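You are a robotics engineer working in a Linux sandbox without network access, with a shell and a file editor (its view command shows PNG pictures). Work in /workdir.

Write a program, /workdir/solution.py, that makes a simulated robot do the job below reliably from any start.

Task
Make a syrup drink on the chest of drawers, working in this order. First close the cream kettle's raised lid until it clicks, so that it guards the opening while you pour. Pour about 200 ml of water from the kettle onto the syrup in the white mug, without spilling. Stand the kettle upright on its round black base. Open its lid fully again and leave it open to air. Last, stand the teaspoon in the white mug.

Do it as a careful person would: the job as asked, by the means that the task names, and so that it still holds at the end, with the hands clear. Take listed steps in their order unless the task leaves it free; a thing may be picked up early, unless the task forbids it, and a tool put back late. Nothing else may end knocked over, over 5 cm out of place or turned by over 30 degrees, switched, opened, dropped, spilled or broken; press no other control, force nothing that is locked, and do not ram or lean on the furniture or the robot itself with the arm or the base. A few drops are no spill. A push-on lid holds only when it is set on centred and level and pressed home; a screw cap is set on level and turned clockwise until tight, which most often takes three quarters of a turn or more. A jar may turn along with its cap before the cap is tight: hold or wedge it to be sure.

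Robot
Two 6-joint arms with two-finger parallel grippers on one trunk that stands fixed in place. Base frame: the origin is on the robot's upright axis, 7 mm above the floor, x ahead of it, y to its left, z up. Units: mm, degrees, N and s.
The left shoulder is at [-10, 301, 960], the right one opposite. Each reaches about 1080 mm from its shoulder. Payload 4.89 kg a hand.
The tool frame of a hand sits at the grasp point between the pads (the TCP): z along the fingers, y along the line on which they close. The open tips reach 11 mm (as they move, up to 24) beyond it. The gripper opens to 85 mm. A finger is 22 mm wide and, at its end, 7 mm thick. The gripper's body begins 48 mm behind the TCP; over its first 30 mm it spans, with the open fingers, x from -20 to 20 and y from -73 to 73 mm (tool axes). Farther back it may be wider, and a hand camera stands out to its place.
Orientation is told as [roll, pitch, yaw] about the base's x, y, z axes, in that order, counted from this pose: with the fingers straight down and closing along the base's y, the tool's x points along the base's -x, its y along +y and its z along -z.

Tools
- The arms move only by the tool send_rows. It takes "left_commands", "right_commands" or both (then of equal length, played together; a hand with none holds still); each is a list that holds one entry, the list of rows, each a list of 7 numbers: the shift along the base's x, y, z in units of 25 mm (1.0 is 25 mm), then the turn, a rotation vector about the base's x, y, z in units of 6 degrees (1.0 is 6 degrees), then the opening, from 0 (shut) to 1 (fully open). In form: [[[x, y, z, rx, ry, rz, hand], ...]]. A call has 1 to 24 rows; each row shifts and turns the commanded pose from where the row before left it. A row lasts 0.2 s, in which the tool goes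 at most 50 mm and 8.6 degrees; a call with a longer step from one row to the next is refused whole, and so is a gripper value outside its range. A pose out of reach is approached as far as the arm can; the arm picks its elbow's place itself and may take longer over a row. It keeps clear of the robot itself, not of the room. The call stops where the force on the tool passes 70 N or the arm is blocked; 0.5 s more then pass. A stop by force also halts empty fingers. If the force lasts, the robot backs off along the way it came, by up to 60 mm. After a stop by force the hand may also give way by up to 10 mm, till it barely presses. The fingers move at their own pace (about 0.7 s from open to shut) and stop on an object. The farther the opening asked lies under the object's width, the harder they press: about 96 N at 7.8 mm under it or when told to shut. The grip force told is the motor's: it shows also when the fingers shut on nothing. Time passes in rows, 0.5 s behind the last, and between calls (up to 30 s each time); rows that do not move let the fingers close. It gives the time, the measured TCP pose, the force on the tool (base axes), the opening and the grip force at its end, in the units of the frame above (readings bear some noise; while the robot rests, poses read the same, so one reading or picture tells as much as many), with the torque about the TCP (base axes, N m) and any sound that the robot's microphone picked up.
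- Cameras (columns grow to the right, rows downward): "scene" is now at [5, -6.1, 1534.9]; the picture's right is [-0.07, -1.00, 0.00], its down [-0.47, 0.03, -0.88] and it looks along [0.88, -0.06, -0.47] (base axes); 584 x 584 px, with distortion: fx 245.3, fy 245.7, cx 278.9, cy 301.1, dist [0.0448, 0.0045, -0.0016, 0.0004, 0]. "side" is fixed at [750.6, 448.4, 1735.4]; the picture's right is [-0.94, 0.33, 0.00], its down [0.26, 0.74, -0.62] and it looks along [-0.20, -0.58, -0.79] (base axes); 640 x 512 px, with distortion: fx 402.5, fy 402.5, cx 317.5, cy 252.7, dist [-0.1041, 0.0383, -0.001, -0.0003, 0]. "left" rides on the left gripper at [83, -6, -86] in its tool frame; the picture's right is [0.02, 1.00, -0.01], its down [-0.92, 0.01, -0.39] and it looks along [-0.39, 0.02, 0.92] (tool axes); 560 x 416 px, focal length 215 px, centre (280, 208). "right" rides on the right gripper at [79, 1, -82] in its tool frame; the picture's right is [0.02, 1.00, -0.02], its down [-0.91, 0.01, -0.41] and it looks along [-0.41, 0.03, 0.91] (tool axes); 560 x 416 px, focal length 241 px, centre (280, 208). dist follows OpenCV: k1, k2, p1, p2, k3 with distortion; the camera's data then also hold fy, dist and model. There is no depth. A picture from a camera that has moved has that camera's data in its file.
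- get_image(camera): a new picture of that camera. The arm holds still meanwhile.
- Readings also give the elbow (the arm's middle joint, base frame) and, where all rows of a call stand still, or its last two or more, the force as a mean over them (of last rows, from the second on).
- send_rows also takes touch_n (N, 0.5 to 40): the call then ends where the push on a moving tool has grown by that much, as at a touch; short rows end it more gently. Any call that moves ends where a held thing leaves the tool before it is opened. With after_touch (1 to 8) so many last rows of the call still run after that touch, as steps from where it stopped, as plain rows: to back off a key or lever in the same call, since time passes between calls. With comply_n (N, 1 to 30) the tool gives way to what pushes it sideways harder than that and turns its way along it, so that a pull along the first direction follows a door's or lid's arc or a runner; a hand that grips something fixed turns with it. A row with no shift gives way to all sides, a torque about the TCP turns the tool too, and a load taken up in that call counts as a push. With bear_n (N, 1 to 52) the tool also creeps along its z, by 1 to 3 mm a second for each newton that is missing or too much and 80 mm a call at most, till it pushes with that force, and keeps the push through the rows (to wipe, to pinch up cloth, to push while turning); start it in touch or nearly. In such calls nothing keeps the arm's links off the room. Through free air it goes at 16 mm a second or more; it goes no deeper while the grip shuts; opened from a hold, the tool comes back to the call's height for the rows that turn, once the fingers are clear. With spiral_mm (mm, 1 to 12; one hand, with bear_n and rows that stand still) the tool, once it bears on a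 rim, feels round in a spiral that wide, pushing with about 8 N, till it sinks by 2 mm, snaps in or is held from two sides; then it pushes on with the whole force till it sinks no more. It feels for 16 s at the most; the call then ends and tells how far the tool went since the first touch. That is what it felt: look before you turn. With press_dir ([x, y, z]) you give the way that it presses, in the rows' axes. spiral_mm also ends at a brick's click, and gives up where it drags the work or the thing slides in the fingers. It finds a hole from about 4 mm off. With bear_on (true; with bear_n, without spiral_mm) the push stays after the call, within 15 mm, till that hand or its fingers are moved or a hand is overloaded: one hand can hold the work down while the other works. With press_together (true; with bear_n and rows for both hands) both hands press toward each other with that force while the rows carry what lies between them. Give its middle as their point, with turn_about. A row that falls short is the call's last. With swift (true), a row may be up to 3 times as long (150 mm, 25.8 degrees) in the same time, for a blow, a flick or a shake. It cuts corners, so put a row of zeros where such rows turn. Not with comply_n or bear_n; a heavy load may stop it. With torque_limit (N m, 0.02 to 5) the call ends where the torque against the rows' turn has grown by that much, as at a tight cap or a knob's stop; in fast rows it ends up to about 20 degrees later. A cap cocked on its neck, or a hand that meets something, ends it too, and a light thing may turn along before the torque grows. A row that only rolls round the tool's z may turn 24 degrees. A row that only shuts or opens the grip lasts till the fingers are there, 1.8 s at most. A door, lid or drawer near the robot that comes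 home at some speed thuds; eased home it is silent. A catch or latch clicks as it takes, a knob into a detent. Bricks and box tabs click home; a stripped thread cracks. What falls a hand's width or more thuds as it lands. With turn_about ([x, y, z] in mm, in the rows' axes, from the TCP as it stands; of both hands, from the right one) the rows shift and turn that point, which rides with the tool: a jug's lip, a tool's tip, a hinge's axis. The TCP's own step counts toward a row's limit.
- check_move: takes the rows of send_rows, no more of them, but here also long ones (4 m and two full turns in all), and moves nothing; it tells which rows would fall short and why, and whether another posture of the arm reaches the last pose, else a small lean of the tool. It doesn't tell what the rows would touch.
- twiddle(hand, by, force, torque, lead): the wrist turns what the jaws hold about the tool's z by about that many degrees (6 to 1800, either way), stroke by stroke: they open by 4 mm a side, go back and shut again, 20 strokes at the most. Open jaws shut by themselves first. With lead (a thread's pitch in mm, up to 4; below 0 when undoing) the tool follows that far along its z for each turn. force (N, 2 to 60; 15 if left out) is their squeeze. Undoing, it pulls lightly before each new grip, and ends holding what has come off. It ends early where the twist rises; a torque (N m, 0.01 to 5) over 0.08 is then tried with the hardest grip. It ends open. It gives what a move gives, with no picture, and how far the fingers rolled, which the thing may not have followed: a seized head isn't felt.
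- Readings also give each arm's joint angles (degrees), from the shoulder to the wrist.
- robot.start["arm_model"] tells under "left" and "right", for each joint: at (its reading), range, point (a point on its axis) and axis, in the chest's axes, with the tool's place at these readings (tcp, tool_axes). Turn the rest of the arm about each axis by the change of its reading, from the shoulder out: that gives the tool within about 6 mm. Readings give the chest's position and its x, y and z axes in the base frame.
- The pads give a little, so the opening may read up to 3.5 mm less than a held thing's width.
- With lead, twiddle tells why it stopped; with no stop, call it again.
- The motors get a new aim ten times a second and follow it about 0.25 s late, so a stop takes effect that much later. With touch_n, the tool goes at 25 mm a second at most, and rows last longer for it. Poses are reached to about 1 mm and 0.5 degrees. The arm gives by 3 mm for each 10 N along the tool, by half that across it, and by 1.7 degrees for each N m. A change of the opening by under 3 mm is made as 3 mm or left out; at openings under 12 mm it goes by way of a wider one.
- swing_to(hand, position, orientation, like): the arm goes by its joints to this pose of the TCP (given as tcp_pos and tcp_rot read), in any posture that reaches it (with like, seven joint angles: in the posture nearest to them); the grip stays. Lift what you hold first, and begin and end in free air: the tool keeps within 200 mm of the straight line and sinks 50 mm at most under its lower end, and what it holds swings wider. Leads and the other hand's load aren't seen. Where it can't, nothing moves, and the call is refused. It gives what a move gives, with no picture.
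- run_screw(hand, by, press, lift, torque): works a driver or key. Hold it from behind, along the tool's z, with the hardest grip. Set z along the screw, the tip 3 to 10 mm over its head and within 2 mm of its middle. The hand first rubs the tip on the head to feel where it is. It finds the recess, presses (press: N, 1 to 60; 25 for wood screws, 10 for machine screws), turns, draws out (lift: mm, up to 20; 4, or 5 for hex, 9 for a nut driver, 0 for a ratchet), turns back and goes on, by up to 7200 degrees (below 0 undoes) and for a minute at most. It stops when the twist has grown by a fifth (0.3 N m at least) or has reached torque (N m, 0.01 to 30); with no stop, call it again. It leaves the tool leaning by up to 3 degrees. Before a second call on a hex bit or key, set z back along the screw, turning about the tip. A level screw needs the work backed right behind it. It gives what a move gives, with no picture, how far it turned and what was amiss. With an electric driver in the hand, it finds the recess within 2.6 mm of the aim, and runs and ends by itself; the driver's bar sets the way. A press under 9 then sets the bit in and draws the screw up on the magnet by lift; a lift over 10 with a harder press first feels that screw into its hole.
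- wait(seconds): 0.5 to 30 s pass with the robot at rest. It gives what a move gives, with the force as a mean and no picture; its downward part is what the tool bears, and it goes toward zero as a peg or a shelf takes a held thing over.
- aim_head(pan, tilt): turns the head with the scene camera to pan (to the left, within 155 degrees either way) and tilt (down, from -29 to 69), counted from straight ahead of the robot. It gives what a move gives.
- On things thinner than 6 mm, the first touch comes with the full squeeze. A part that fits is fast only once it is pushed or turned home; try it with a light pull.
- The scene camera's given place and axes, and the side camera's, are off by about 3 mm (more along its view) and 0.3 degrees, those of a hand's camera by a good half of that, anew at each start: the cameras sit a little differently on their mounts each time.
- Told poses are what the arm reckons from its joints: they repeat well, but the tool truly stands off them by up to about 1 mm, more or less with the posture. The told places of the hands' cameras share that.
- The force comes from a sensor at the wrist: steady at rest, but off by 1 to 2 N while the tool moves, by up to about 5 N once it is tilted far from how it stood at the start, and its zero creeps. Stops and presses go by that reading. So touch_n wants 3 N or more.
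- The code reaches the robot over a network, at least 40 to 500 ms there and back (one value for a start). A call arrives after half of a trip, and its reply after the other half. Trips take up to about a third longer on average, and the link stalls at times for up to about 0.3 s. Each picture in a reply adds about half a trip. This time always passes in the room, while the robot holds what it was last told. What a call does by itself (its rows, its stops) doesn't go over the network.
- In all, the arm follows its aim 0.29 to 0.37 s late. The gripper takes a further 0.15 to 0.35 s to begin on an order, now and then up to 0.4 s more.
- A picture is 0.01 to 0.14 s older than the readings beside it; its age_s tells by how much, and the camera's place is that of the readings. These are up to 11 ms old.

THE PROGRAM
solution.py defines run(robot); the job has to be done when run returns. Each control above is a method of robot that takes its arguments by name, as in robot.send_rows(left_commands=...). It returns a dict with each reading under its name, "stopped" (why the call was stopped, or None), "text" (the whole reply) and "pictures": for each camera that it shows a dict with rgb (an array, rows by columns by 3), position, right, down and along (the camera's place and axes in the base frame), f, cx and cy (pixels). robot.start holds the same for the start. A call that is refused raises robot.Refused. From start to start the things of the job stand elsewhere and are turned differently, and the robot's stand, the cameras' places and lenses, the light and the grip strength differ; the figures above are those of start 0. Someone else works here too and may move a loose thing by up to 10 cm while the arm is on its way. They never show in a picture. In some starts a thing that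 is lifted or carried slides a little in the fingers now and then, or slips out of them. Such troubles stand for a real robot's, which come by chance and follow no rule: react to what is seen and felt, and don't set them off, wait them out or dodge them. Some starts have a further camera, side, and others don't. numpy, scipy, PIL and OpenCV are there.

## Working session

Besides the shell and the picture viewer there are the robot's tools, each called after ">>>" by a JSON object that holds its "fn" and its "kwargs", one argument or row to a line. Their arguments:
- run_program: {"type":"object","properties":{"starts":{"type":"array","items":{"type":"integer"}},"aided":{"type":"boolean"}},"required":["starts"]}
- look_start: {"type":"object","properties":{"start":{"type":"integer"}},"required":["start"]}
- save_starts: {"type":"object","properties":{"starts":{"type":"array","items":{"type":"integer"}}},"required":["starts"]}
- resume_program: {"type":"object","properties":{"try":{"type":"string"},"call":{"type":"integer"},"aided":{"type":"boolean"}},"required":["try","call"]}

Start 0 reads:
t: 0.0
left_tcp_pos: [380.8, 75.5, 1289.8]
left_tcp_rot: [0.0, 0.0, 0.1]
left_force: [0.0, 0.0, 0.0]
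left_wrist_torque: [0.0, 0.0, 0.0]
left_finger_gap: 85.2
left_gripper_force: 0.0
left_joint angles: [30.5, -1.6, 0.0, 69.6, 68.0, 90.0, 30.6]
left_elbow: [46.2, 419.9, 1384.9]
right_tcp_pos: [398.6, -394.5, 1280.8]
right_tcp_rot: [-0.2, -0.1, 0.2]
right_force: [0.0, 0.0, 0.0]
right_wrist_torque: [0.0, 0.0, 0.0]
right_finger_gap: 85.2
right_gripper_force: 0.0
right_joint angles: [-18.8, -20.0, 0.0, 85.4, 65.6, 90.1, -19.0]
right_elbow: [-74.9, -367.0, 1359.0]
chest position: [-0.1, -0.2, 960.1]
chest axes: [[1.0, 0.0004, 0.0], [-0.0004, 1.0, 0.0], [0.0, 0.0, 1.0]]
head pan, tilt: [-3.8, 27.9]
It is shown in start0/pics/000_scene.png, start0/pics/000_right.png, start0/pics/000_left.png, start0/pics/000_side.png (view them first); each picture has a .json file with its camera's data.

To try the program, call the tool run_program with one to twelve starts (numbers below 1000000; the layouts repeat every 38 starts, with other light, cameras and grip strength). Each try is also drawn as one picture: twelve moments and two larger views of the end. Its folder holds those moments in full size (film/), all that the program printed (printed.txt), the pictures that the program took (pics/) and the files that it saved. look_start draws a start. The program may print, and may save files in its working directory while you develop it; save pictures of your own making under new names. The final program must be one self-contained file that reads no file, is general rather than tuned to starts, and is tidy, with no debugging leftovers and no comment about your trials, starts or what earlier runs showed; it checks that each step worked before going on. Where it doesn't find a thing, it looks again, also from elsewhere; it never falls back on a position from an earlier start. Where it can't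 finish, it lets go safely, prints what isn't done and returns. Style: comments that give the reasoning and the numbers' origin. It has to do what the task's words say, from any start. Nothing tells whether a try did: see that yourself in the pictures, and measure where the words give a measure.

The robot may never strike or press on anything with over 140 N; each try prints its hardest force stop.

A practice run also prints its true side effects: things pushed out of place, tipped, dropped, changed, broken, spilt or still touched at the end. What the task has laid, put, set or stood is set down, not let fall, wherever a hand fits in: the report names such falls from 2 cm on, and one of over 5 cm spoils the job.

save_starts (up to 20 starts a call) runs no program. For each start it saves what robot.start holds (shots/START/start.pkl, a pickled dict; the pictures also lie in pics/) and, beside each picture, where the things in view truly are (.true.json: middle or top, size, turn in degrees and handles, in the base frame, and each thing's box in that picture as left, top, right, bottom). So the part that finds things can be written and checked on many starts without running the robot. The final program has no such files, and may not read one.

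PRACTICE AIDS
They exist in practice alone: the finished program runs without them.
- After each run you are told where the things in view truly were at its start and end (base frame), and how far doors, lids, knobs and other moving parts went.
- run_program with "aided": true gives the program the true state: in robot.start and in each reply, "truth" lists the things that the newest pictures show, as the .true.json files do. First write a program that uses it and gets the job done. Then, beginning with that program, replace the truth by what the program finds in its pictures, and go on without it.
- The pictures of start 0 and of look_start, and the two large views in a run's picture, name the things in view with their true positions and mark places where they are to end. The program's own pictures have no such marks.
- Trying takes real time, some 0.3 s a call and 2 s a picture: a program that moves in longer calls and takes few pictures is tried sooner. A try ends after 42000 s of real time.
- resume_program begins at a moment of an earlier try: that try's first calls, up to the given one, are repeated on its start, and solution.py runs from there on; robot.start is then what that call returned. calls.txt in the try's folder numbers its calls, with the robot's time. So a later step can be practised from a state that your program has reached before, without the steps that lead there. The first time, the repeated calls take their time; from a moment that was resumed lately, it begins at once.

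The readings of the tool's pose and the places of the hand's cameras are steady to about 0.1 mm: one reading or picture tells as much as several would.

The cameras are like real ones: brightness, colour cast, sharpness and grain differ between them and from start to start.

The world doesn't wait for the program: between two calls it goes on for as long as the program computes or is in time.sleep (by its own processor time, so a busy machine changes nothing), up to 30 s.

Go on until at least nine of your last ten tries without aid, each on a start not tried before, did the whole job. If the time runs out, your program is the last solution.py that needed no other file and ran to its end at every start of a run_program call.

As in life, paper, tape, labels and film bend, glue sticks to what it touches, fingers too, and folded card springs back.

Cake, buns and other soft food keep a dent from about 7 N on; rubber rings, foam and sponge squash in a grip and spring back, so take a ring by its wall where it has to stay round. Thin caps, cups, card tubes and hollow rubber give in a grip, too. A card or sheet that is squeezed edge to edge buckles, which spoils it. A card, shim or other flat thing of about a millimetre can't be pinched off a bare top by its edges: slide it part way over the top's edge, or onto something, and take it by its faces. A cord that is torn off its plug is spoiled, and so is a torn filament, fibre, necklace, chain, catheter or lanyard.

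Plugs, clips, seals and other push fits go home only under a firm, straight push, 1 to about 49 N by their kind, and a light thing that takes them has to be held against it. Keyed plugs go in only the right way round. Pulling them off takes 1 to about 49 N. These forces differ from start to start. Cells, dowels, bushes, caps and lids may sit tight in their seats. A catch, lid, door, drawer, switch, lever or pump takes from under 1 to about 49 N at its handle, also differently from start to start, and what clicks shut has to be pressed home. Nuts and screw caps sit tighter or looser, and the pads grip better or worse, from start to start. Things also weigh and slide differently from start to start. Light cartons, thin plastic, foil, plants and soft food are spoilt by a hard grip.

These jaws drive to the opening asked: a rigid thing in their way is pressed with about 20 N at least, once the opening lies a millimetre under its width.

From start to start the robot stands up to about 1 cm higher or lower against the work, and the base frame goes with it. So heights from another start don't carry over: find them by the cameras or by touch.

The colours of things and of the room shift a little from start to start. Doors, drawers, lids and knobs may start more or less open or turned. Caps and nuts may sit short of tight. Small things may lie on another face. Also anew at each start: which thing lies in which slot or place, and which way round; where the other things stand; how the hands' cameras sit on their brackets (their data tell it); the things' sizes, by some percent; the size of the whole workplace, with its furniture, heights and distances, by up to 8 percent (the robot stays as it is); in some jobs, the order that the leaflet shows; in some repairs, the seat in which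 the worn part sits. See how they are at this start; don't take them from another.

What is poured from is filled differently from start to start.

```bash
cd /workdir; ls -laR . | head -50; cat start0/pics/*.json; nproc; free -g; python3 -c "import sys; print(sys.version)"; pip list 2>/dev/null
```

```text
.:
total 16
drwxr-xr-x  4 agent agent 4096 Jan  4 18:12 .
drwxr-xr-x 22 root  root  4096 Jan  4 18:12 ..
drwxr-xr-x  2 agent agent 4096 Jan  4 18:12 pics
drwxr-xr-x  3 agent agent 4096 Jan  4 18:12 start0

./pics:
total 8
drwxr-xr-x 2 agent agent 4096 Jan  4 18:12 .
drwxr-xr-x 4 agent agent 4096 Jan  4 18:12 ..

./start0:
total 12
drwxr-xr-x 3 agent agent 4096 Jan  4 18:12 .
drwxr-xr-x 4 agent agent 4096 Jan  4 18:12 ..
drwxr-xr-x 2 agent agent 4096 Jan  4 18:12 pics

./start0/pics:
total 1404
drwxr-xr-x 2 agent agent   4096 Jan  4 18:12 .
drwxr-xr-x 3 agent agent   4096 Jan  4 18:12 ..
-rw-r--r-- 1 agent agent    194 Jan  1  1970 000_left.json
-rw-r--r-- 1 agent agent 287720 Jan  1  1970 000_left.png
-rw-r--r-- 1 agent agent    195 Jan  1  1970 000_right.json
-rw-r--r-- 1 agent agent 339495 Jan  1  1970 000_right.png
-rw-r--r-- 1 agent agent    272 Jan  1  1970 000_scene.json
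-rw-r--r-- 1 agent agent 399955 Jan  1  1970 000_scene.png
-rw-r--r-- 1 agent agent    273 Jan  1  1970 000_side.json
-rw-r--r-- 1 agent agent 377434 Jan  1  1970 000_side.png
{"position": [298.2, 69.7, 1375.5], "right": [-0.0205, 0.9998, 0.0076], "down": [0.9196, 0.0159, 0.3924], "along": [0.3922, 0.015, -0.9197], "f": 215.1, "cx": 280.0, "cy": 208.0, "age_s": 0.018}{"position": [318.4, -392.3, 1363.8], "right": [-0.027, 0.9994, 0.0197], "down": [0.9097, 0.0164, 0.415], "along": [0.4145, 0.0291, -0.9096], "f": 241.0, "cx": 280.0, "cy": 208.0, "age_s": 0.035}{"position": [5.0, -6.1, 1534.9], "right": [-0.0666, -0.9978, 0.0], "down": [-0.4667, 0.0312, -0.8838], "along": [0.8819, -0.0589, -0.4678], "f": 245.3, "cx": 278.9, "cy": 301.1, "fy": 245.7, "dist": [0.0448, 0.0045, -0.0016, 0.0004, 0], "model": "radial", "age_s": 0.036}{"position": [750.6, 448.4, 1735.4], "right": [-0.944, 0.3299, 0.0], "down": [0.2594, 0.7425, -0.6176], "along": [-0.2037, -0.583, -0.7865], "f": 402.5, "cx": 317.5, "cy": 252.7, "fy": 402.5, "dist": [-0.1041, 0.0383, -0.001, -0.0003, 0], "model": "radial", "age_s": 0.049}2
               total        used        free      shared  buff/cache   available
Mem:               3           0           3           0           0           3
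Swap:              0           0           0
3.13.15 (main, Aug  5 2026, 12:25:43) [GCC 15.3.0]
```

View /workdir/start0/pics/000_scene.png

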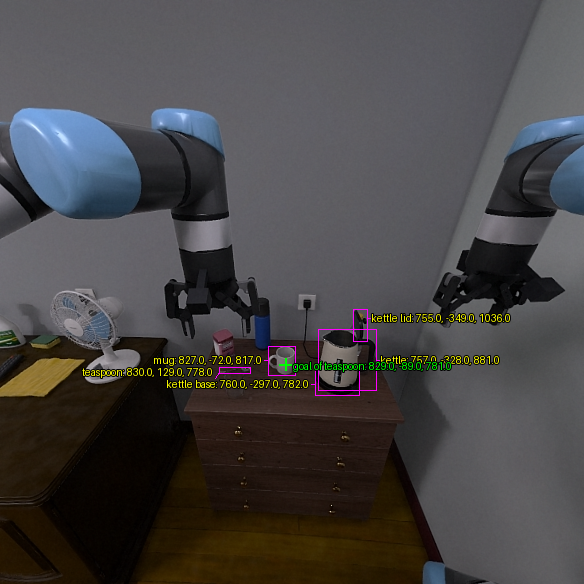

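View /workdir/start0/pics/000_right.png

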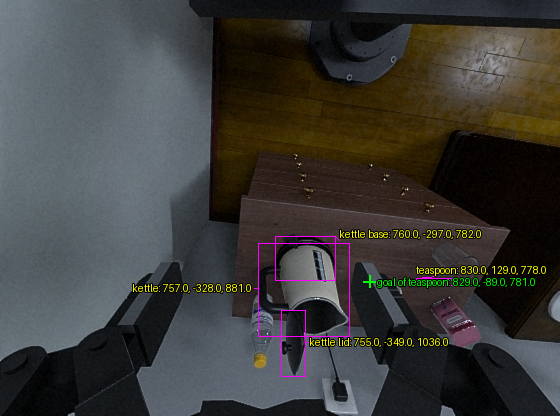

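View /workdir/start0/pics/000_left.png

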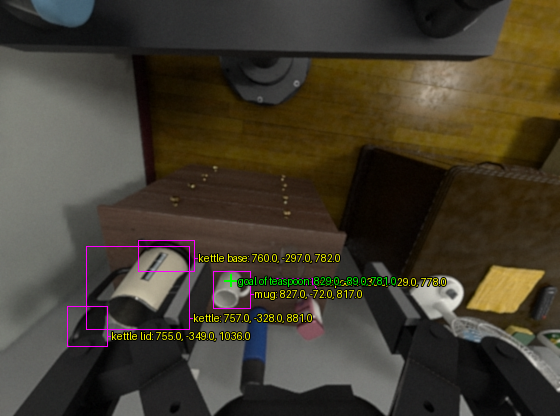

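View /workdir/start0/pics/000_side.png

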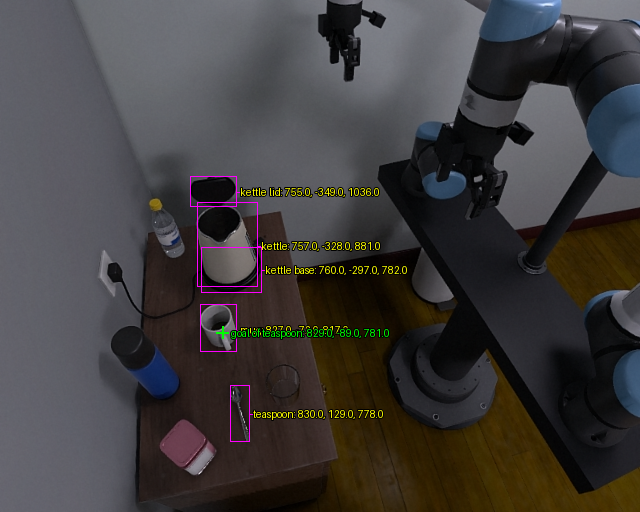

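>>> {"fn": "save_starts", "kwargs": {
  "starts": [0,1,2,3,4,5,6,7,8,9,10,11,12,13,14,15,16,17,18,19]
}}

```text
shots/0: start.pkl, pics/000_scene.true.json, pics/000_right.true.json, pics/000_left.true.json, pics/000_side.true.json
shots/1: start.pkl, pics/000_scene.true.json, pics/000_right.true.json, pics/000_left.true.json, pics/000_side.true.json
shots/2: start.pkl, pics/000_scene.true.json, pics/000_right.true.json, pics/000_left.true.json, pics/000_side.true.json
shots/3: start.pkl, pics/000_scene.true.json, pics/000_right.true.json, pics/000_left.true.json, pics/000_side.true.json
shots/4: start.pkl, pics/000_scene.true.json, pics/000_right.true.json, pics/000_left.true.json, pics/000_side.true.json
shots/5: start.pkl, pics/000_scene.true.json, pics/000_right.true.json, pics/000_left.true.json, pics/000_side.true.json
shots/6: start.pkl, pics/000_scene.true.json, pics/000_right.true.json, pics/000_left.true.json, pics/000_side.true.json
shots/7: start.pkl, pics/000_scene.true.json, pics/000_right.true.json, pics/000_left.true.json, pics/000_side.true.json
shots/8: start.pkl, pics/000_scene.true.json, pics/000_right.true.json, pics/000_left.true.json, pics/000_side.true.json
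shots/9: start.pkl, pics/000_scene.true.json, pics/000_right.true.json, pics/000_left.true.json, pics/000_side.true.json
shots/10: start.pkl, pics/000_scene.true.json, pics/000_right.true.json, pics/000_left.true.json, pics/000_side.true.json
shots/11: start.pkl, pics/000_scene.true.json, pics/000_right.true.json, pics/000_left.true.json, pics/000_side.true.json
shots/12: start.pkl, pics/000_scene.true.json, pics/000_right.true.json, pics/000_left.true.json, pics/000_side.true.json
shots/13: start.pkl, pics/000_scene.true.json, pics/000_right.true.json, pics/000_left.true.json, pics/000_side.true.json
shots/14: start.pkl, pics/000_scene.true.json, pics/000_right.true.json, pics/000_left.true.json, pics/000_side.true.json
shots/15: start.pkl, pics/000_scene.true.json, pics/000_right.true.json, pics/000_left.true.json, pics/000_side.true.json
shots/16: start.pkl, pics/000_scene.true.json, pics/000_right.true.json, pics/000_left.true.json, pics/000_side.true.json
shots/17: start.pkl, pics/000_scene.true.json, pics/000_right.true.json, pics/000_left.true.json, pics/000_side.true.json
shots/18: start.pkl, pics/000_scene.true.json, pics/000_right.true.json, pics/000_left.true.json, pics/000_side.true.json
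shots/19: start.pkl, pics/000_scene.true.json, pics/000_right.true.json, pics/000_left.true.json, pics/000_side.true.json
```

```bash
cd /workdir; ls shots/0 shots/0/pics shots/1/pics; for f in shots/0/pics/*.true.json; do echo $f; cat $f; echo; done; python3 -c "
import pickle
d=pickle.load(open('shots/0/start.pkl','rb'))
for k,v in d.items():
    if k=='pictures':
        for c,p in v.items(): print(c,{a:(b if a!='rgb' else b.shape) for a,b in p.items()})
    else: print(k,repr(v))
"; python3 -c "
import numpy, scipy, cv2, PIL
print(numpy.__version__, scipy.__version__, cv2.__version__, PIL.__version__)
import importlib
for m in ['matplotlib','torch','sklearn','numba','mujoco','skimage']:
    try: importlib.import_module(m); print(m,'ok')
    except Exception as e: print(m,'no')
"; which gcc g++
```

```text
shots/0:
pics
start.pkl

shots/0/pics:
000_left.json
000_left.png
000_left.true.json
000_right.json
000_right.png
000_right.true.json
000_scene.json
000_scene.png
000_scene.true.json
000_side.json
000_side.png
000_side.true.json

shots/1/pics:
000_left.json
000_left.png
000_left.true.json
000_right.json
000_right.png
000_right.true.json
000_scene.json
000_scene.png
000_scene.true.json
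000_side.json
000_side.png
000_side.true.json
shots/0/pics/000_left.true.json
{"time_s": 0.0, "things": [{"name": "kettle lid", "centre": [755.0, -349.0, 1036.0], "handles": [[752.0, -369.0, 1054.0]], "moves": "turns", "axis": [0.99, -0.12, 0.0], "pivot": [753.0, -357.0, 980.0], "now": 82.0, "shut_open": [0.0, 82.0], "box": [67, 306, 107, 346]}, {"name": "kettle", "centre": [757.0, -328.0, 881.0], "size": [213.0, 152.0, 190.0], "yaw": -97.0, "tilt": 0, "foot_top_z": [786.0, 977.0], "handles": [[746.0, -418.0, 896.0]], "box": [86, 246, 189, 329]}, {"name": "mug", "centre": [827.0, -72.0, 817.0], "size": [113.0, 76.0, 92.0], "yaw": 98.0, "tilt": 0, "foot_top_z": [771.0, 863.0], "handles": [[819.0, -20.0, 825.0]], "box": [213, 271, 250, 308]}, {"name": "kettle base", "centre": [760.0, -297.0, 782.0], "size": [175.0, 175.0, 22.0], "yaw": -97.0, "tilt": 0, "foot_top_z": [771.0, 793.0], "box": [138, 240, 194, 271]}, {"name": "teaspoon", "centre": [830.0, 129.0, 778.0], "size": [136.0, 28.0, 14.0], "yaw": -89.0, "tilt": 0, "foot_top_z": [771.0, 785.0], "handles": [[829.0, 147.0, 777.0]], "box": [273, 278, 312, 284]}]}
shots/0/pics/000_right.true.json
{"time_s": 0.0, "things": [{"name": "kettle lid", "centre": [755.0, -349.0, 1036.0], "handles": [[752.0, -369.0, 1054.0]], "moves": "turns", "axis": [0.99, -0.12, 0.0], "pivot": [753.0, -357.0, 980.0], "now": 82.0, "shut_open": [0.0, 82.0], "box": [281, 310, 305, 376]}, {"name": "kettle", "centre": [757.0, -328.0, 881.0], "size": [213.0, 152.0, 190.0], "yaw": -97.0, "tilt": 0, "foot_top_z": [786.0, 977.0], "handles": [[746.0, -418.0, 896.0]], "box": [258, 243, 349, 336]}, {"name": "mug", "centre": [827.0, -72.0, 817.0], "size": [113.0, 76.0, 92.0], "yaw": 98.0, "tilt": 0, "foot_top_z": [771.0, 863.0], "handles": [[819.0, -20.0, 825.0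]]}, {"name": "kettle base", "centre": [760.0, -297.0, 782.0], "size": [175.0, 175.0, 22.0], "yaw": -97.0, "tilt": 0, "foot_top_z": [771.0, 793.0], "box": [275, 236, 335, 280]}, {"name": "teaspoon", "centre": [830.0, 129.0, 778.0], "size": [136.0, 28.0, 14.0], "yaw": -89.0, "tilt": 0, "foot_top_z": [771.0, 785.0], "handles": [[829.0, 147.0, 777.0]], "box": [416, 278, 457, 285]}]}
shots/0/pics/000_scene.true.json
{"time_s": 0.0, "things": [{"name": "kettle lid", "centre": [755.0, -349.0, 1036.0], "handles": [[752.0, -369.0, 1054.0]], "moves": "turns", "axis": [0.99, -0.12, 0.0], "pivot": [753.0, -357.0, 980.0], "now": 82.0, "shut_open": [0.0, 82.0], "box": [353, 309, 367, 341]}, {"name": "kettle", "centre": [757.0, -328.0, 881.0], "size": [213.0, 152.0, 190.0], "yaw": -97.0, "tilt": 0, "foot_top_z": [786.0, 977.0], "handles": [[746.0, -418.0, 896.0]], "box": [318, 329, 376, 390]}, {"name": "mug", "centre": [827.0, -72.0, 817.0], "size": [113.0, 76.0, 92.0], "yaw": 98.0, "tilt": 0, "foot_top_z": [771.0, 863.0], "handles": [[819.0, -20.0, 825.0]], "box": [268, 346, 295, 375]}, {"name": "kettle base", "centre": [760.0, -297.0, 782.0], "size": [175.0, 175.0, 22.0], "yaw": -97.0, "tilt": 0, "foot_top_z": [771.0, 793.0], "box": [315, 364, 359, 395]}, {"name": "teaspoon", "centre": [830.0, 129.0, 778.0], "size": [136.0, 28.0, 14.0], "yaw": -89.0, "tilt": 0, "foot_top_z": [771.0, 785.0], "handles": [[829.0, 147.0, 777.0]], "box": [219, 367, 250, 373]}]}
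shots/0/pics/000_side.true.json
{"time_s": 0.0, "things": [{"name": "kettle lid", "centre": [755.0, -349.0, 1036.0], "handles": [[752.0, -369.0, 1054.0]], "moves": "turns", "axis": [0.99, -0.12, 0.0], "pivot": [753.0, -357.0, 980.0], "now": 82.0, "shut_open": [0.0, 82.0], "box": [190, 176, 236, 206]}, {"name": "kettle", "centre": [757.0, -328.0, 881.0], "size": [213.0, 152.0, 190.0], "yaw": -97.0, "tilt": 0, "foot_top_z": [786.0, 977.0], "handles": [[746.0, -418.0, 896.0]], "box": [197, 202, 257, 286]}, {"name": "mug", "centre": [827.0, -72.0, 817.0], "size": [113.0, 76.0, 92.0], "yaw": 98.0, "tilt": 0, "foot_top_z": [771.0, 863.0], "handles": [[819.0, -20.0, 825.0]], "box": [200, 304, 236, 351]}, {"name": "kettle base", "centre": [760.0, -297.0, 782.0], "size": [175.0, 175.0, 22.0], "yaw": -97.0, "tilt": 0, "foot_top_z": [771.0, 793.0], "box": [201, 247, 261, 292]}, {"name": "teaspoon", "centre": [830.0, 129.0, 778.0], "size": [136.0, 28.0, 14.0], "yaw": -89.0, "tilt": 0, "foot_top_z": [771.0, 785.0], "handles": [[829.0, 147.0, 777.0]], "box": [230, 385, 249, 441]}]}
stopped None
text 't: 0.0\nleft_tcp_pos: [380.8, 75.5, 1289.8]\nleft_tcp_rot: [0.0, 0.0, 0.1]\nleft_force: [0.0, 0.0, 0.0]\nleft_wrist_torque: [0.0, 0.0, 0.0]\nleft_finger_gap: 85.2\nleft_gripper_force: 0.0\nleft_joint angles: [30.5, -1.6, 0.0, 69.6, 68.0, 90.0, 30.6]\nleft_elbow: [46.2, 419.9, 1384.9]\nright_tcp_pos: [398.6, -394.5, 1280.8]\nright_tcp_rot: [-0.2, -0.1, 0.2]\nright_force: [0.0, 0.0, 0.0]\nright_wrist_torque: [0.0, 0.0, 0.0]\nright_finger_gap: 85.2\nright_gripper_force: 0.0\nright_joint angles: [-18.8, -20.0, 0.0, 85.4, 65.6, 90.1, -19.0]\nright_elbow: [-74.9, -367.0, 1359.0]\nchest position: [-0.1, -0.2, 960.1]\nchest axes: [[1.0, 0.0004, 0.0], [-0.0004, 1.0, 0.0], [0.0, 0.0, 1.0]]\nhead pan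, tilt: [-3.8, 27.9]'
t 0.0
left_tcp_pos [380.8, 75.5, 1289.8]
left_tcp_rot [0.0, 0.0, 0.1]
left_force [0.0, 0.0, 0.0]
left_wrist_torque [0.0, 0.0, 0.0]
left_finger_gap 85.2
left_gripper_force 0.0
left_joint angles [30.5, -1.6, 0.0, 69.6, 68.0, 90.0, 30.6]
left_elbow [46.2, 419.9, 1384.9]
right_tcp_pos [398.6, -394.5, 1280.8]
right_tcp_rot [-0.2, -0.1, 0.2]
right_force [0.0, 0.0, 0.0]
right_wrist_torque [0.0, 0.0, 0.0]
right_finger_gap 85.2
right_gripper_force 0.0
right_joint angles [-18.8, -20.0, 0.0, 85.4, 65.6, 90.1, -19.0]
right_elbow [-74.9, -367.0, 1359.0]
chest position [-0.1, -0.2, 960.1]
chest axes [[1.0, 0.0004, 0.0], [-0.0004, 1.0, 0.0], [0.0, 0.0, 1.0]]
head pan, tilt [-3.8, 27.9]
scene {'position': array([   5. ,   -6.1, 1534.9]), 'right': array([-0.0666, -0.9978,  0.    ]), 'down': array([-0.4667,  0.0312, -0.8838]), 'along': array([ 0.8819, -0.0589, -0.4678]), 'f': 245.3, 'cx': 278.9, 'cy': 301.1, 'fy': 245.7, 'dist': array([ 0.0448,  0.0045, -0.0016,  0.0004,  0.    ]), 'model': 'radial', 'age_s': 0.036, 'rgb': (584, 584, 3)}
right {'position': array([ 318.4, -392.3, 1363.8]), 'right': array([-0.027 ,  0.9994,  0.0197]), 'down': array([0.9097, 0.0164, 0.415 ]), 'along': array([ 0.4145,  0.0291, -0.9096]), 'f': 241.0, 'cx': 280.0, 'cy': 208.0, 'age_s': 0.035, 'rgb': (416, 560, 3)}
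left {'position': array([ 298.2,   69.7, 1375.5]), 'right': array([-0.0205,  0.9998,  0.0076]), 'down': array([0.9196, 0.0159, 0.3924]), 'along': array([ 0.3922,  0.015 , -0.9197]), 'f': 215.1, 'cx': 280.0, 'cy': 208.0, 'age_s': 0.018, 'rgb': (416, 560, 3)}
side {'position': array([ 750.6,  448.4, 1735.4]), 'right': array([-0.944 ,  0.3299,  0.    ]), 'down': array([ 0.2594,  0.7425, -0.6176]), 'along': array([-0.2037, -0.583 , -0.7865]), 'f': 402.5, 'cx': 317.5, 'cy': 252.7, 'fy': 402.5, 'dist': array([-0.1041,  0.0383, -0.001 , -0.0003,  0.    ]), 'model': 'radial', 'age_s': 0.049, 'rgb': (512, 640, 3)}
arm_model {'left': {'at': [30.52, -1.63, 0.0, 69.59, 67.98, 90.01, 30.59], 'range': [[-170.0, 170.0], [-95.0, 112.0], [0.0, 0.0], [2.0, 164.0], [-66.0, 273.0], [-170.0, 170.0], [-175.0, 175.0]], 'point': [[60.0, 420.0, 0.0], [-10.1, 301.1, 0.0], [-10.1, 301.1, 0.0], [46.0, 420.1, 424.8], [359.1, 235.6, 571.9], [294.6, 126.2, 571.9], [380.8, 75.4, 472.0]], 'axis': [[0.0, 0.0, -1.0], [0.5078, 0.8615, 0.0], [0.0, 0.0, 0.0], [0.5078, 0.8615, 0.0], [-0.5078, -0.8615, 0.0], [0.8615, -0.5078, 0.0004], [-0.0004, 0.0001, 1.0]], 'slides': [False, False, False, False, False, False, False], 'tcp': [380.8, 75.4, 329.9], 'tool_axes': [[-1.0, -0.0013, -0.0004], [-0.0013, 1.0, -0.0001], [0.0004, -0.0001, -1.0]]}, 'right': {'at': [-18.85, -19.97, 0.0, 85.39, 65.58, 90.15, -19.0], 'range': [[-170.0, 170.0], [-95.0, 112.0], [0.0, 0.0], [2.0, 164.0], [-66.0, 273.0], [-170.0, 170.0], [-175.0, 175.0]], 'point': [[60.0, -420.0, 0.0], [104.6, -289.4, 0.0], [104.6, -289.4, 0.0], [-75.1, -366.5, 399.5], [262.3, -481.7, 562.5], [303.3, -361.5, 562.5], [398.1, -394.1, 462.8]], 'axis': [[0.0, 0.0, 1.0], [0.323, 0.9464, 0.0], [0.0, 0.0, 0.0], [0.323, 0.9464, 0.0], [-0.323, -0.9464, 0.0], [-0.9464, 0.323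, -0.0027], [0.0018, -0.0033, -1.0]], 'slides': [False, False, False, False, False, False, False], 'tcp': [398.4, -394.6, 320.7], 'tool_axes': [[-1.0, -0.0026, -0.0018], [-0.0026, 1.0, -0.0033], [0.0018, -0.0033, -1.0]]}}
2.3.5 1.16.1 4.12.0 12.3.0
matplotlib no
torch no
sklearn no
numba no
mujoco ok
skimage nowhich: no gcc in (/usr/local/sbin:/usr/local/bin:/usr/sbin:/usr/bin:/sbin:/bin)
which: no g++ in (/usr/local/sbin:/usr/local/bin:/usr/sbin:/usr/bin:/sbin:/bin)
```

>>> {"fn": "save_starts", "kwargs": {
  "starts": [20,21,22,23,24,25,26,27,28,29,30,31,32,33,34,35,36,37,38,39]
}}

```text
shots/20: start.pkl, pics/000_scene.true.json, pics/000_right.true.json, pics/000_left.true.json, pics/000_side.true.json
shots/21: start.pkl, pics/000_scene.true.json, pics/000_right.true.json, pics/000_left.true.json, pics/000_side.true.json
shots/22: start.pkl, pics/000_scene.true.json, pics/000_right.true.json, pics/000_left.true.json, pics/000_side.true.json
shots/23: start.pkl, pics/000_scene.true.json, pics/000_right.true.json, pics/000_left.true.json, pics/000_side.true.json
shots/24: start.pkl, pics/000_scene.true.json, pics/000_right.true.json, pics/000_left.true.json, pics/000_side.true.json
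shots/25: start.pkl, pics/000_scene.true.json, pics/000_right.true.json, pics/000_left.true.json, pics/000_side.true.json
shots/26: start.pkl, pics/000_scene.true.json, pics/000_right.true.json, pics/000_left.true.json, pics/000_side.true.json
shots/27: start.pkl, pics/000_scene.true.json, pics/000_right.true.json, pics/000_left.true.json, pics/000_side.true.json
shots/28: start.pkl, pics/000_scene.true.json, pics/000_right.true.json, pics/000_left.true.json, pics/000_side.true.json
shots/29: start.pkl, pics/000_scene.true.json, pics/000_right.true.json, pics/000_left.true.json, pics/000_side.true.json
shots/30: start.pkl, pics/000_scene.true.json, pics/000_right.true.json, pics/000_left.true.json, pics/000_side.true.json
shots/31: start.pkl, pics/000_scene.true.json, pics/000_right.true.json, pics/000_left.true.json, pics/000_side.true.json
shots/32: start.pkl, pics/000_scene.true.json, pics/000_right.true.json, pics/000_left.true.json, pics/000_side.true.json
shots/33: start.pkl, pics/000_scene.true.json, pics/000_right.true.json, pics/000_left.true.json, pics/000_side.true.json
shots/34: start.pkl, pics/000_scene.true.json, pics/000_right.true.json, pics/000_left.true.json, pics/000_side.true.json
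shots/35: start.pkl, pics/000_scene.true.json, pics/000_right.true.json, pics/000_left.true.json, pics/000_side.true.json
shots/36: start.pkl, pics/000_scene.true.json, pics/000_right.true.json, pics/000_left.true.json, pics/000_side.true.json
shots/37: start.pkl, pics/000_scene.true.json, pics/000_right.true.json, pics/000_left.true.json, pics/000_side.true.json
shots/38: start.pkl, pics/000_scene.true.json, pics/000_right.true.json, pics/000_left.true.json, pics/000_side.true.json
shots/39: start.pkl, pics/000_scene.true.json, pics/000_right.true.json, pics/000_left.true.json, pics/000_side.true.json
```

```bash
cd /workdir; mkdir -p dev; cat > dev/summ.py <<'E'
import json,glob,pickle,sys,os
for s in sorted(int(x) for x in os.listdir('shots')):
    th={}
    for f in glob.glob(f'shots/{s}/pics/*.true.json'):
        for t in json.load(open(f))['things']: th[t['name']]=t
    d=pickle.load(open(f'shots/{s}/start.pkl','rb'))
    k=th['kettle'];b=th['kettle base'];m=th['mug'];sp=th['teaspoon'];l=th['kettle lid']
    I=lambda v:[int(x) for x in v]
    print(s,'S' if 'side' in d['pictures'] else '-','B',I(b['centre']),int(b['size'][0]),'K',I(k['size']),int(k['yaw']),I(k['foot_top_z']),'L',l['now'],l['shut_open'][1],'M',I(m['centre']),I(m['size']),int(m['yaw']),'S',I(sp['centre']),I(sp['size']),int(sp['yaw']),[n for n in th if n not in('kettle','kettle base','mug','teaspoon','kettle lid')])
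E
python3 dev/summ.py
```

```text
0 S B [760, -297, 782] 175 K [213, 152, 190] -97 [786, 977] L 82.0 82.0 M [827, -72, 817] [113, 76, 92] 98 S [830, 129, 778] [136, 28, 14] -89 []
1 S B [803, -98, 832] 182 K [222, 158, 199] -87 [837, 1036] L 82.0 82.0 M [769, 132, 869] [118, 79, 96] -88 S [709, 431, 828] [142, 29, 14] -148 []
2 S B [747, -264, 804] 176 K [215, 153, 192] -96 [808, 1001] L 82.0 82.0 M [747, -41, 839] [114, 77, 93] -76 S [825, 252, 800] [137, 28, 14] -68 []
3 S B [750, -164, 820] 179 K [219, 156, 196] -88 [824, 1020] L 82.0 82.0 M [628, 322, 856] [116, 78, 95] 35 S [764, 352, 815] [140, 29, 14] -66 ['kettle switch', 'tumbler', 'lid']
4 S B [775, -249, 821] 183 K [223, 159, 200] -92 [825, 1025] L 82.0 82.0 M [789, -12, 858] [118, 80, 97] -1 S [866, 325, 816] [142, 29, 14] 176 ['kettle switch']
5 S B [698, -293, 831] 182 K [222, 158, 199] -96 [836, 1034] L 82.0 82.0 M [699, -89, 868] [118, 79, 96] 132 S [652, 243, 827] [142, 29, 14] -108 []
6 S B [726, -159, 812] 179 K [219, 156, 196] -89 [817, 1012] L 82.0 82.0 M [753, 114, 848] [116, 78, 95] -104 S [588, 382, 808] [140, 29, 14] -20 ['kettle switch']
7 S B [786, -127, 792] 176 K [215, 153, 192] -88 [797, 989] L 82.0 82.0 M [795, 92, 827] [114, 76, 93] 122 S [626, 375, 788] [137, 28, 14] -54 []
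8 S B [764, -209, 822] 183 K [224, 159, 200] -88 [827, 1027] L 82.0 82.0 M [814, 1, 859] [118, 80, 97] -6 S [641, 361, 818] [143, 29, 14] 0 []
9 S B [789, -97, 821] 179 K [219, 156, 196] -85 [826, 1022] L 82.0 82.0 M [813, 117, 857] [116, 78, 95] 131 S [797, 319, 817] [140, 29, 14] 63 []
10 S B [743, -170, 842] 184 K [225, 160, 201] -87 [847, 1048] L 82.0 82.0 M [672, 7, 879] [119, 80, 97] 123 S [695, 385, 838] [143, 29, 15] 0 []
11 S B [792, -145, 824] 182 K [222, 158, 199] -85 [829, 1027] L 82.0 82.0 M [778, 199, 861] [118, 79, 96] -88 S [763, 352, 820] [142, 29, 14] 173 []
12 S B [764, -143, 800] 176 K [215, 153, 192] -88 [805, 997] L 82.0 82.0 M [779, 40, 836] [114, 76, 93] 14 S [784, 294, 796] [137, 28, 14] 104 []
13 S B [724, -280, 811] 179 K [219, 156, 196] -94 [816, 1011] L 82.0 82.0 M [695, -99, 847] [116, 78, 95] -127 S [756, 160, 807] [140, 29, 14] 102 []
14 S B [789, -138, 800] 176 K [214, 153, 192] -88 [805, 996] L 82.0 82.0 M [743, 47, 836] [113, 76, 93] -23 S [787, 323, 796] [137, 28, 14] -121 []
15 S B [760, -247, 809] 179 K [219, 156, 196] -92 [814, 1010] L 82.0 82.0 M [737, -22, 845] [116, 78, 95] 148 S [648, 291, 805] [140, 29, 14] 5 ['tumbler']
16 S B [770, -130, 787] 176 K [214, 153, 192] -89 [792, 984] L 82.0 82.0 M [715, 42, 823] [113, 76, 93] 175 S [734, 362, 783] [137, 28, 14] 72 ['tumbler', 'flask cup']
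17 S B [765, -178, 791] 174 K [213, 152, 190] -90 [795, 986] L 82.0 82.0 M [784, 14, 826] [113, 76, 92] -10 S [648, 338, 787] [136, 28, 14] -92 []
18 S B [784, -86, 816] 183 K [223, 159, 199] -84 [821, 1020] L 82.0 82.0 M [759, 120, 853] [118, 79, 97] -67 S [800, 325, 812] [142, 29, 14] -11 ['kettle switch']
19 S B [789, -93, 835] 183 K [223, 159, 199] -83 [839, 1039] L 82.0 82.0 M [793, 162, 871] [118, 79, 97] 117 S [777, 308, 830] [142, 29, 14] 6 ['tumbler']
20 S B [714, -204, 817] 179 K [219, 156, 196] -95 [822, 1017] L 82.0 82.0 M [752, 166, 853] [116, 78, 95] 100 S [668, 63, 813] [140, 29, 14] -10 []
21 S B [740, -168, 803] 179 K [219, 156, 196] -89 [807, 1003] L 82.0 82.0 M [627, 45, 839] [116, 78, 95] -66 S [784, 344, 798] [140, 29, 14] -78 []
22 S B [794, -174, 823] 183 K [224, 159, 200] -88 [827, 1028] L 82.0 82.0 M [828, 62, 860] [118, 80, 97] -88 S [807, 358, 818] [143, 29, 14] -56 []
23 S B [750, -209, 793] 176 K [215, 153, 192] -91 [797, 989] L 82.0 82.0 M [672, -3, 828] [114, 76, 93] 15 S [699, 314, 789] [137, 28, 14] 8 ['kettle switch', 'lid']
24 S B [770, -260, 832] 183 K [223, 159, 200] -92 [837, 1037] L 82.0 82.0 M [742, -110, 869] [118, 80, 97] -29 S [808, 206, 828] [142, 29, 14] -48 []
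25 S B [735, -183, 802] 179 K [219, 156, 196] -87 [806, 1002] L 82.0 82.0 M [598, 7, 838] [116, 78, 95] 24 S [653, 354, 797] [140, 29, 14] 166 ['kettle switch']
26 S B [783, -252, 838] 185 K [225, 161, 202] -97 [843, 1045] L 82.0 82.0 M [800, -76, 875] [119, 80, 98] -95 S [729, 270, 834] [144, 30, 15] 90 []
27 S B [736, -229, 799] 177 K [215, 153, 193] -90 [804, 996] L 82.0 82.0 M [735, -44, 835] [114, 77, 93] 68 S [854, 170, 795] [137, 28, 14] -167 []
28 S B [754, -147, 824] 183 K [223, 159, 200] -89 [829, 1028] L 82.0 82.0 M [713, 60, 861] [118, 79, 97] -56 S [765, 376, 820] [142, 29, 14] 94 []
29 S B [730, -252, 802] 179 K [219, 156, 196] -95 [806, 1002] L 82.0 82.0 M [629, -50, 838] [116, 78, 95] -173 S [774, 220, 798] [140, 29, 14] 22 ['kettle switch']
30 S B [710, -240, 815] 179 K [219, 156, 196] -94 [820, 1016] L 82.0 82.0 M [597, -43, 851] [116, 78, 95] -7 S [592, 245, 811] [140, 29, 14] 90 []
31 S B [804, -115, 806] 179 K [219, 156, 196] -85 [810, 1006] L 82.0 82.0 M [781, 67, 842] [116, 78, 95] -172 S [669, 341, 801] [140, 29, 14] 23 []
32 S B [758, -199, 804] 177 K [215, 153, 193] -88 [809, 1001] L 82.0 82.0 M [683, 62, 840] [114, 77, 93] 24 S [694, 284, 800] [137, 28, 14] 29 ['kettle switch']
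33 S B [762, -173, 821] 183 K [223, 159, 199] -86 [825, 1025] L 82.0 82.0 M [741, -5, 857] [118, 79, 97] 84 S [724, 327, 816] [142, 29, 14] 174 []
34 S B [708, -295, 803] 179 K [219, 156, 196] -96 [808, 1004] L 82.0 82.0 M [643, -53, 839] [116, 78, 95] 23 S [748, 82, 799] [140, 29, 14] 104 ['kettle switch']
35 S B [784, -184, 816] 179 K [219, 156, 196] -89 [820, 1016] L 82.0 82.0 M [814, 48, 852] [116, 78, 95] 10 S [763, 262, 811] [140, 29, 14] 160 ['tumbler']
36 S B [793, -229, 842] 184 K [225, 160, 201] -95 [847, 1048] L 82.0 82.0 M [792, -28, 879] [119, 80, 98] 22 S [869, 185, 838] [143, 29, 15] -119 []
37 S B [816, -105, 832] 183 K [223, 159, 200] -86 [836, 1036] L 82.0 82.0 M [871, 123, 868] [118, 80, 97] 178 S [756, 382, 827] [142, 29, 14] 15 []
38 S B [760, -297, 782] 175 K [213, 152, 190] -97 [786, 977] L 82.0 82.0 M [827, -72, 817] [113, 76, 92] 98 S [830, 129, 778] [136, 28, 14] -89 []
39 S B [803, -99, 832] 182 K [222, 158, 199] -87 [837, 1036] L 82.0 82.0 M [769, 132, 869] [118, 79, 96] -88 S [709, 431, 828] [142, 29, 14] -148 []
```

```bash
cd /workdir; cat > dev/mont.py <<'E'
import sys,cv2,numpy as np
def mont(ims,cols,out,labels=None):
    h=max(i.shape[0] for i in ims);w=max(i.shape[1] for i in ims)
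    rows=(len(ims)+cols-1)//cols
    M=np.zeros((rows*h,cols*w,3),np.uint8)
    for k,i in enumerate(ims):
        i=i.copy()
        if i.ndim==2: i=cv2.cvtColor(i,cv2.COLOR_GRAY2BGR)
        if labels: cv2.putText(i,str(labels[k]),(3,15),0,0.5,(0,255,255),1)
        M[k//cols*h:k//cols*h+i.shape[0],k%cols*w:k%cols*w+i.shape[1]]=i
    cv2.imwrite(out,M)
E
cd dev; python3 -c "
from mont import *
for a in range(0,36,12):
    ims=[cv2.resize(cv2.imread(f'../shots/{s}/pics/000_side.png'),None,fx=.75,fy=.75,interpolation=cv2.INTER_AREA) for s in range(a,a+12)]
    mont(ims,4,f'/tmp/side{a}.png',list(range(a,a+12)))
    ims=[cv2.resize(cv2.imread(f'../shots/{s}/pics/000_scene.png')[250:450,130:410],None,fx=1.75,fy=1.75,interpolation=cv2.INTER_CUBIC) for s in range(a,a+12)]
    mont(ims,4,f'/tmp/scene{a}.png',list(range(a,a+12)))
"; cat ../shots/3/pics/000_side.true.json; cat ../shots/3/pics/000_right.true.json
```

```text
{"time_s": 0.0, "things": [{"name": "kettle lid", "centre": [752.0, -218.0, 1081.0], "handles": [[753.0, -239.0, 1100.0]], "moves": "turns", "axis": [1.0, 0.04, 0.0], "pivot": [752.0, -226.0, 1023.0], "now": 82.0, "shut_open": [0.0, 82.0], "box": [194, 155, 240, 186]}, {"name": "kettle", "centre": [751.0, -196.0, 922.0], "size": [219.0, 156.0, 196.0], "yaw": -88.0, "tilt": 0, "foot_top_z": [824.0, 1020.0], "handles": [[755.0, -289.0, 937.0]], "box": [205, 183, 267, 264]}, {"name": "mug", "centre": [628.0, 322.0, 856.0], "size": [116.0, 78.0, 95.0], "yaw": 35.0, "tilt": 0, "foot_top_z": [808.0, 903.0], "handles": [[672.0, 353.0, 864.0]], "box": [320, 348, 358, 397]}, {"name": "kettle base", "centre": [750.0, -164.0, 820.0], "size": [179.0, 179.0, 23.0], "yaw": -88.0, "tilt": 0, "foot_top_z": [808.0, 831.0], "box": [211, 223, 272, 270]}, {"name": "teaspoon",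 "centre": [764.0, 352.0, 815.0], "size": [140.0, 29.0, 14.0], "yaw": -66.0, "tilt": 0, "foot_top_z": [808.0, 823.0], "handles": [[756.0, 370.0, 815.0]], "box": [268, 389, 308, 435]}, {"name": "kettle switch", "centre": [656.0, -224.0, 846.0], "handles": [[651.0, -226.0, 850.0]], "moves": "turns", "axis": [0.53, -0.85, 0.0], "pivot": [689.0, -203.0, 846.0], "now": 0.0, "shut_open": [0.0, 14.0], "box": [259, 210, 271, 220]}, {"name": "tumbler", "centre": [672.0, 225.0, 854.0], "size": [80.0, 78.0, 92.0], "yaw": -135.0, "tilt": 0, "foot_top_z": [808.0, 900.0], "box": [288, 325, 322, 365]}, {"name": "lid", "centre": [912.0, -288.0, 1018.0], "size": [32.0, 32.0, 13.0], "yaw": -129.0, "tilt": 0, "foot_top_z": [1012.0, 1025.0], "box": [154, 179, 166, 191]}]}{"time_s": 0.0, "things": [{"name": "kettle lid", "centre": [752.0, -218.0, 1081.0], "handles": [[753.0, -239.0, 1100.0]], "moves": "turns", "axis": [1.0, 0.04, 0.0], "pivot": [752.0, -226.0, 1023.0], "now": 82.0, "shut_open": [0.0, 82.0], "box": [276, 317, 311, 416]}, {"name": "kettle", "centre": [751.0, -196.0, 922.0], "size": [219.0, 156.0, 196.0], "yaw": -88.0, "tilt": 0, "foot_top_z": [824.0, 1020.0], "handles": [[755.0, -289.0, 937.0]], "box": [244, 214, 389, 351]}, {"name": "mug", "centre": [628.0, 322.0, 856.0], "size": [116.0, 78.0, 95.0], "yaw": 35.0, "tilt": 0, "foot_top_z": [808.0, 903.0], "handles": [[672.0, 353.0, 864.0]], "box": [548, 168, 560, 200]}, {"name": "kettle base", "centre": [750.0, -164.0, 820.0], "size": [179.0, 179.0, 23.0], "yaw": -88.0, "tilt": 0, "foot_top_z": [808.0, 831.0], "box": [273, 205, 361, 268]}, {"name": "teaspoon", "centre": [764.0, 352.0, 815.0], "size": [140.0, 29.0, 14.0], "yaw": -66.0, "tilt": 0, "foot_top_z": [808.0, 823.0], "handles": [[756.0, 370.0, 815.0]], "box": [524, 247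, 560, 262]}, {"name": "kettle switch", "centre": [656.0, -224.0, 846.0], "handles": [[651.0, -226.0, 850.0]], "moves": "turns", "axis": [0.53, -0.85, 0.0], "pivot": [689.0, -203.0, 846.0], "now": 0.0, "shut_open": [0.0, 14.0], "box": [279, 203, 300, 227]}, {"name": "tumbler", "centre": [672.0, 225.0, 854.0], "size": [80.0, 78.0, 92.0], "yaw": -135.0, "tilt": 0, "foot_top_z": [808.0, 900.0], "box": [493, 192, 560, 250]}, {"name": "lid", "centre": [912.0, -288.0, 1018.0], "size": [32.0, 32.0, 13.0], "yaw": -129.0, "tilt": 0, "foot_top_z": [1012.0, 1025.0], "box": [245, 382, 263, 400]}]}
```

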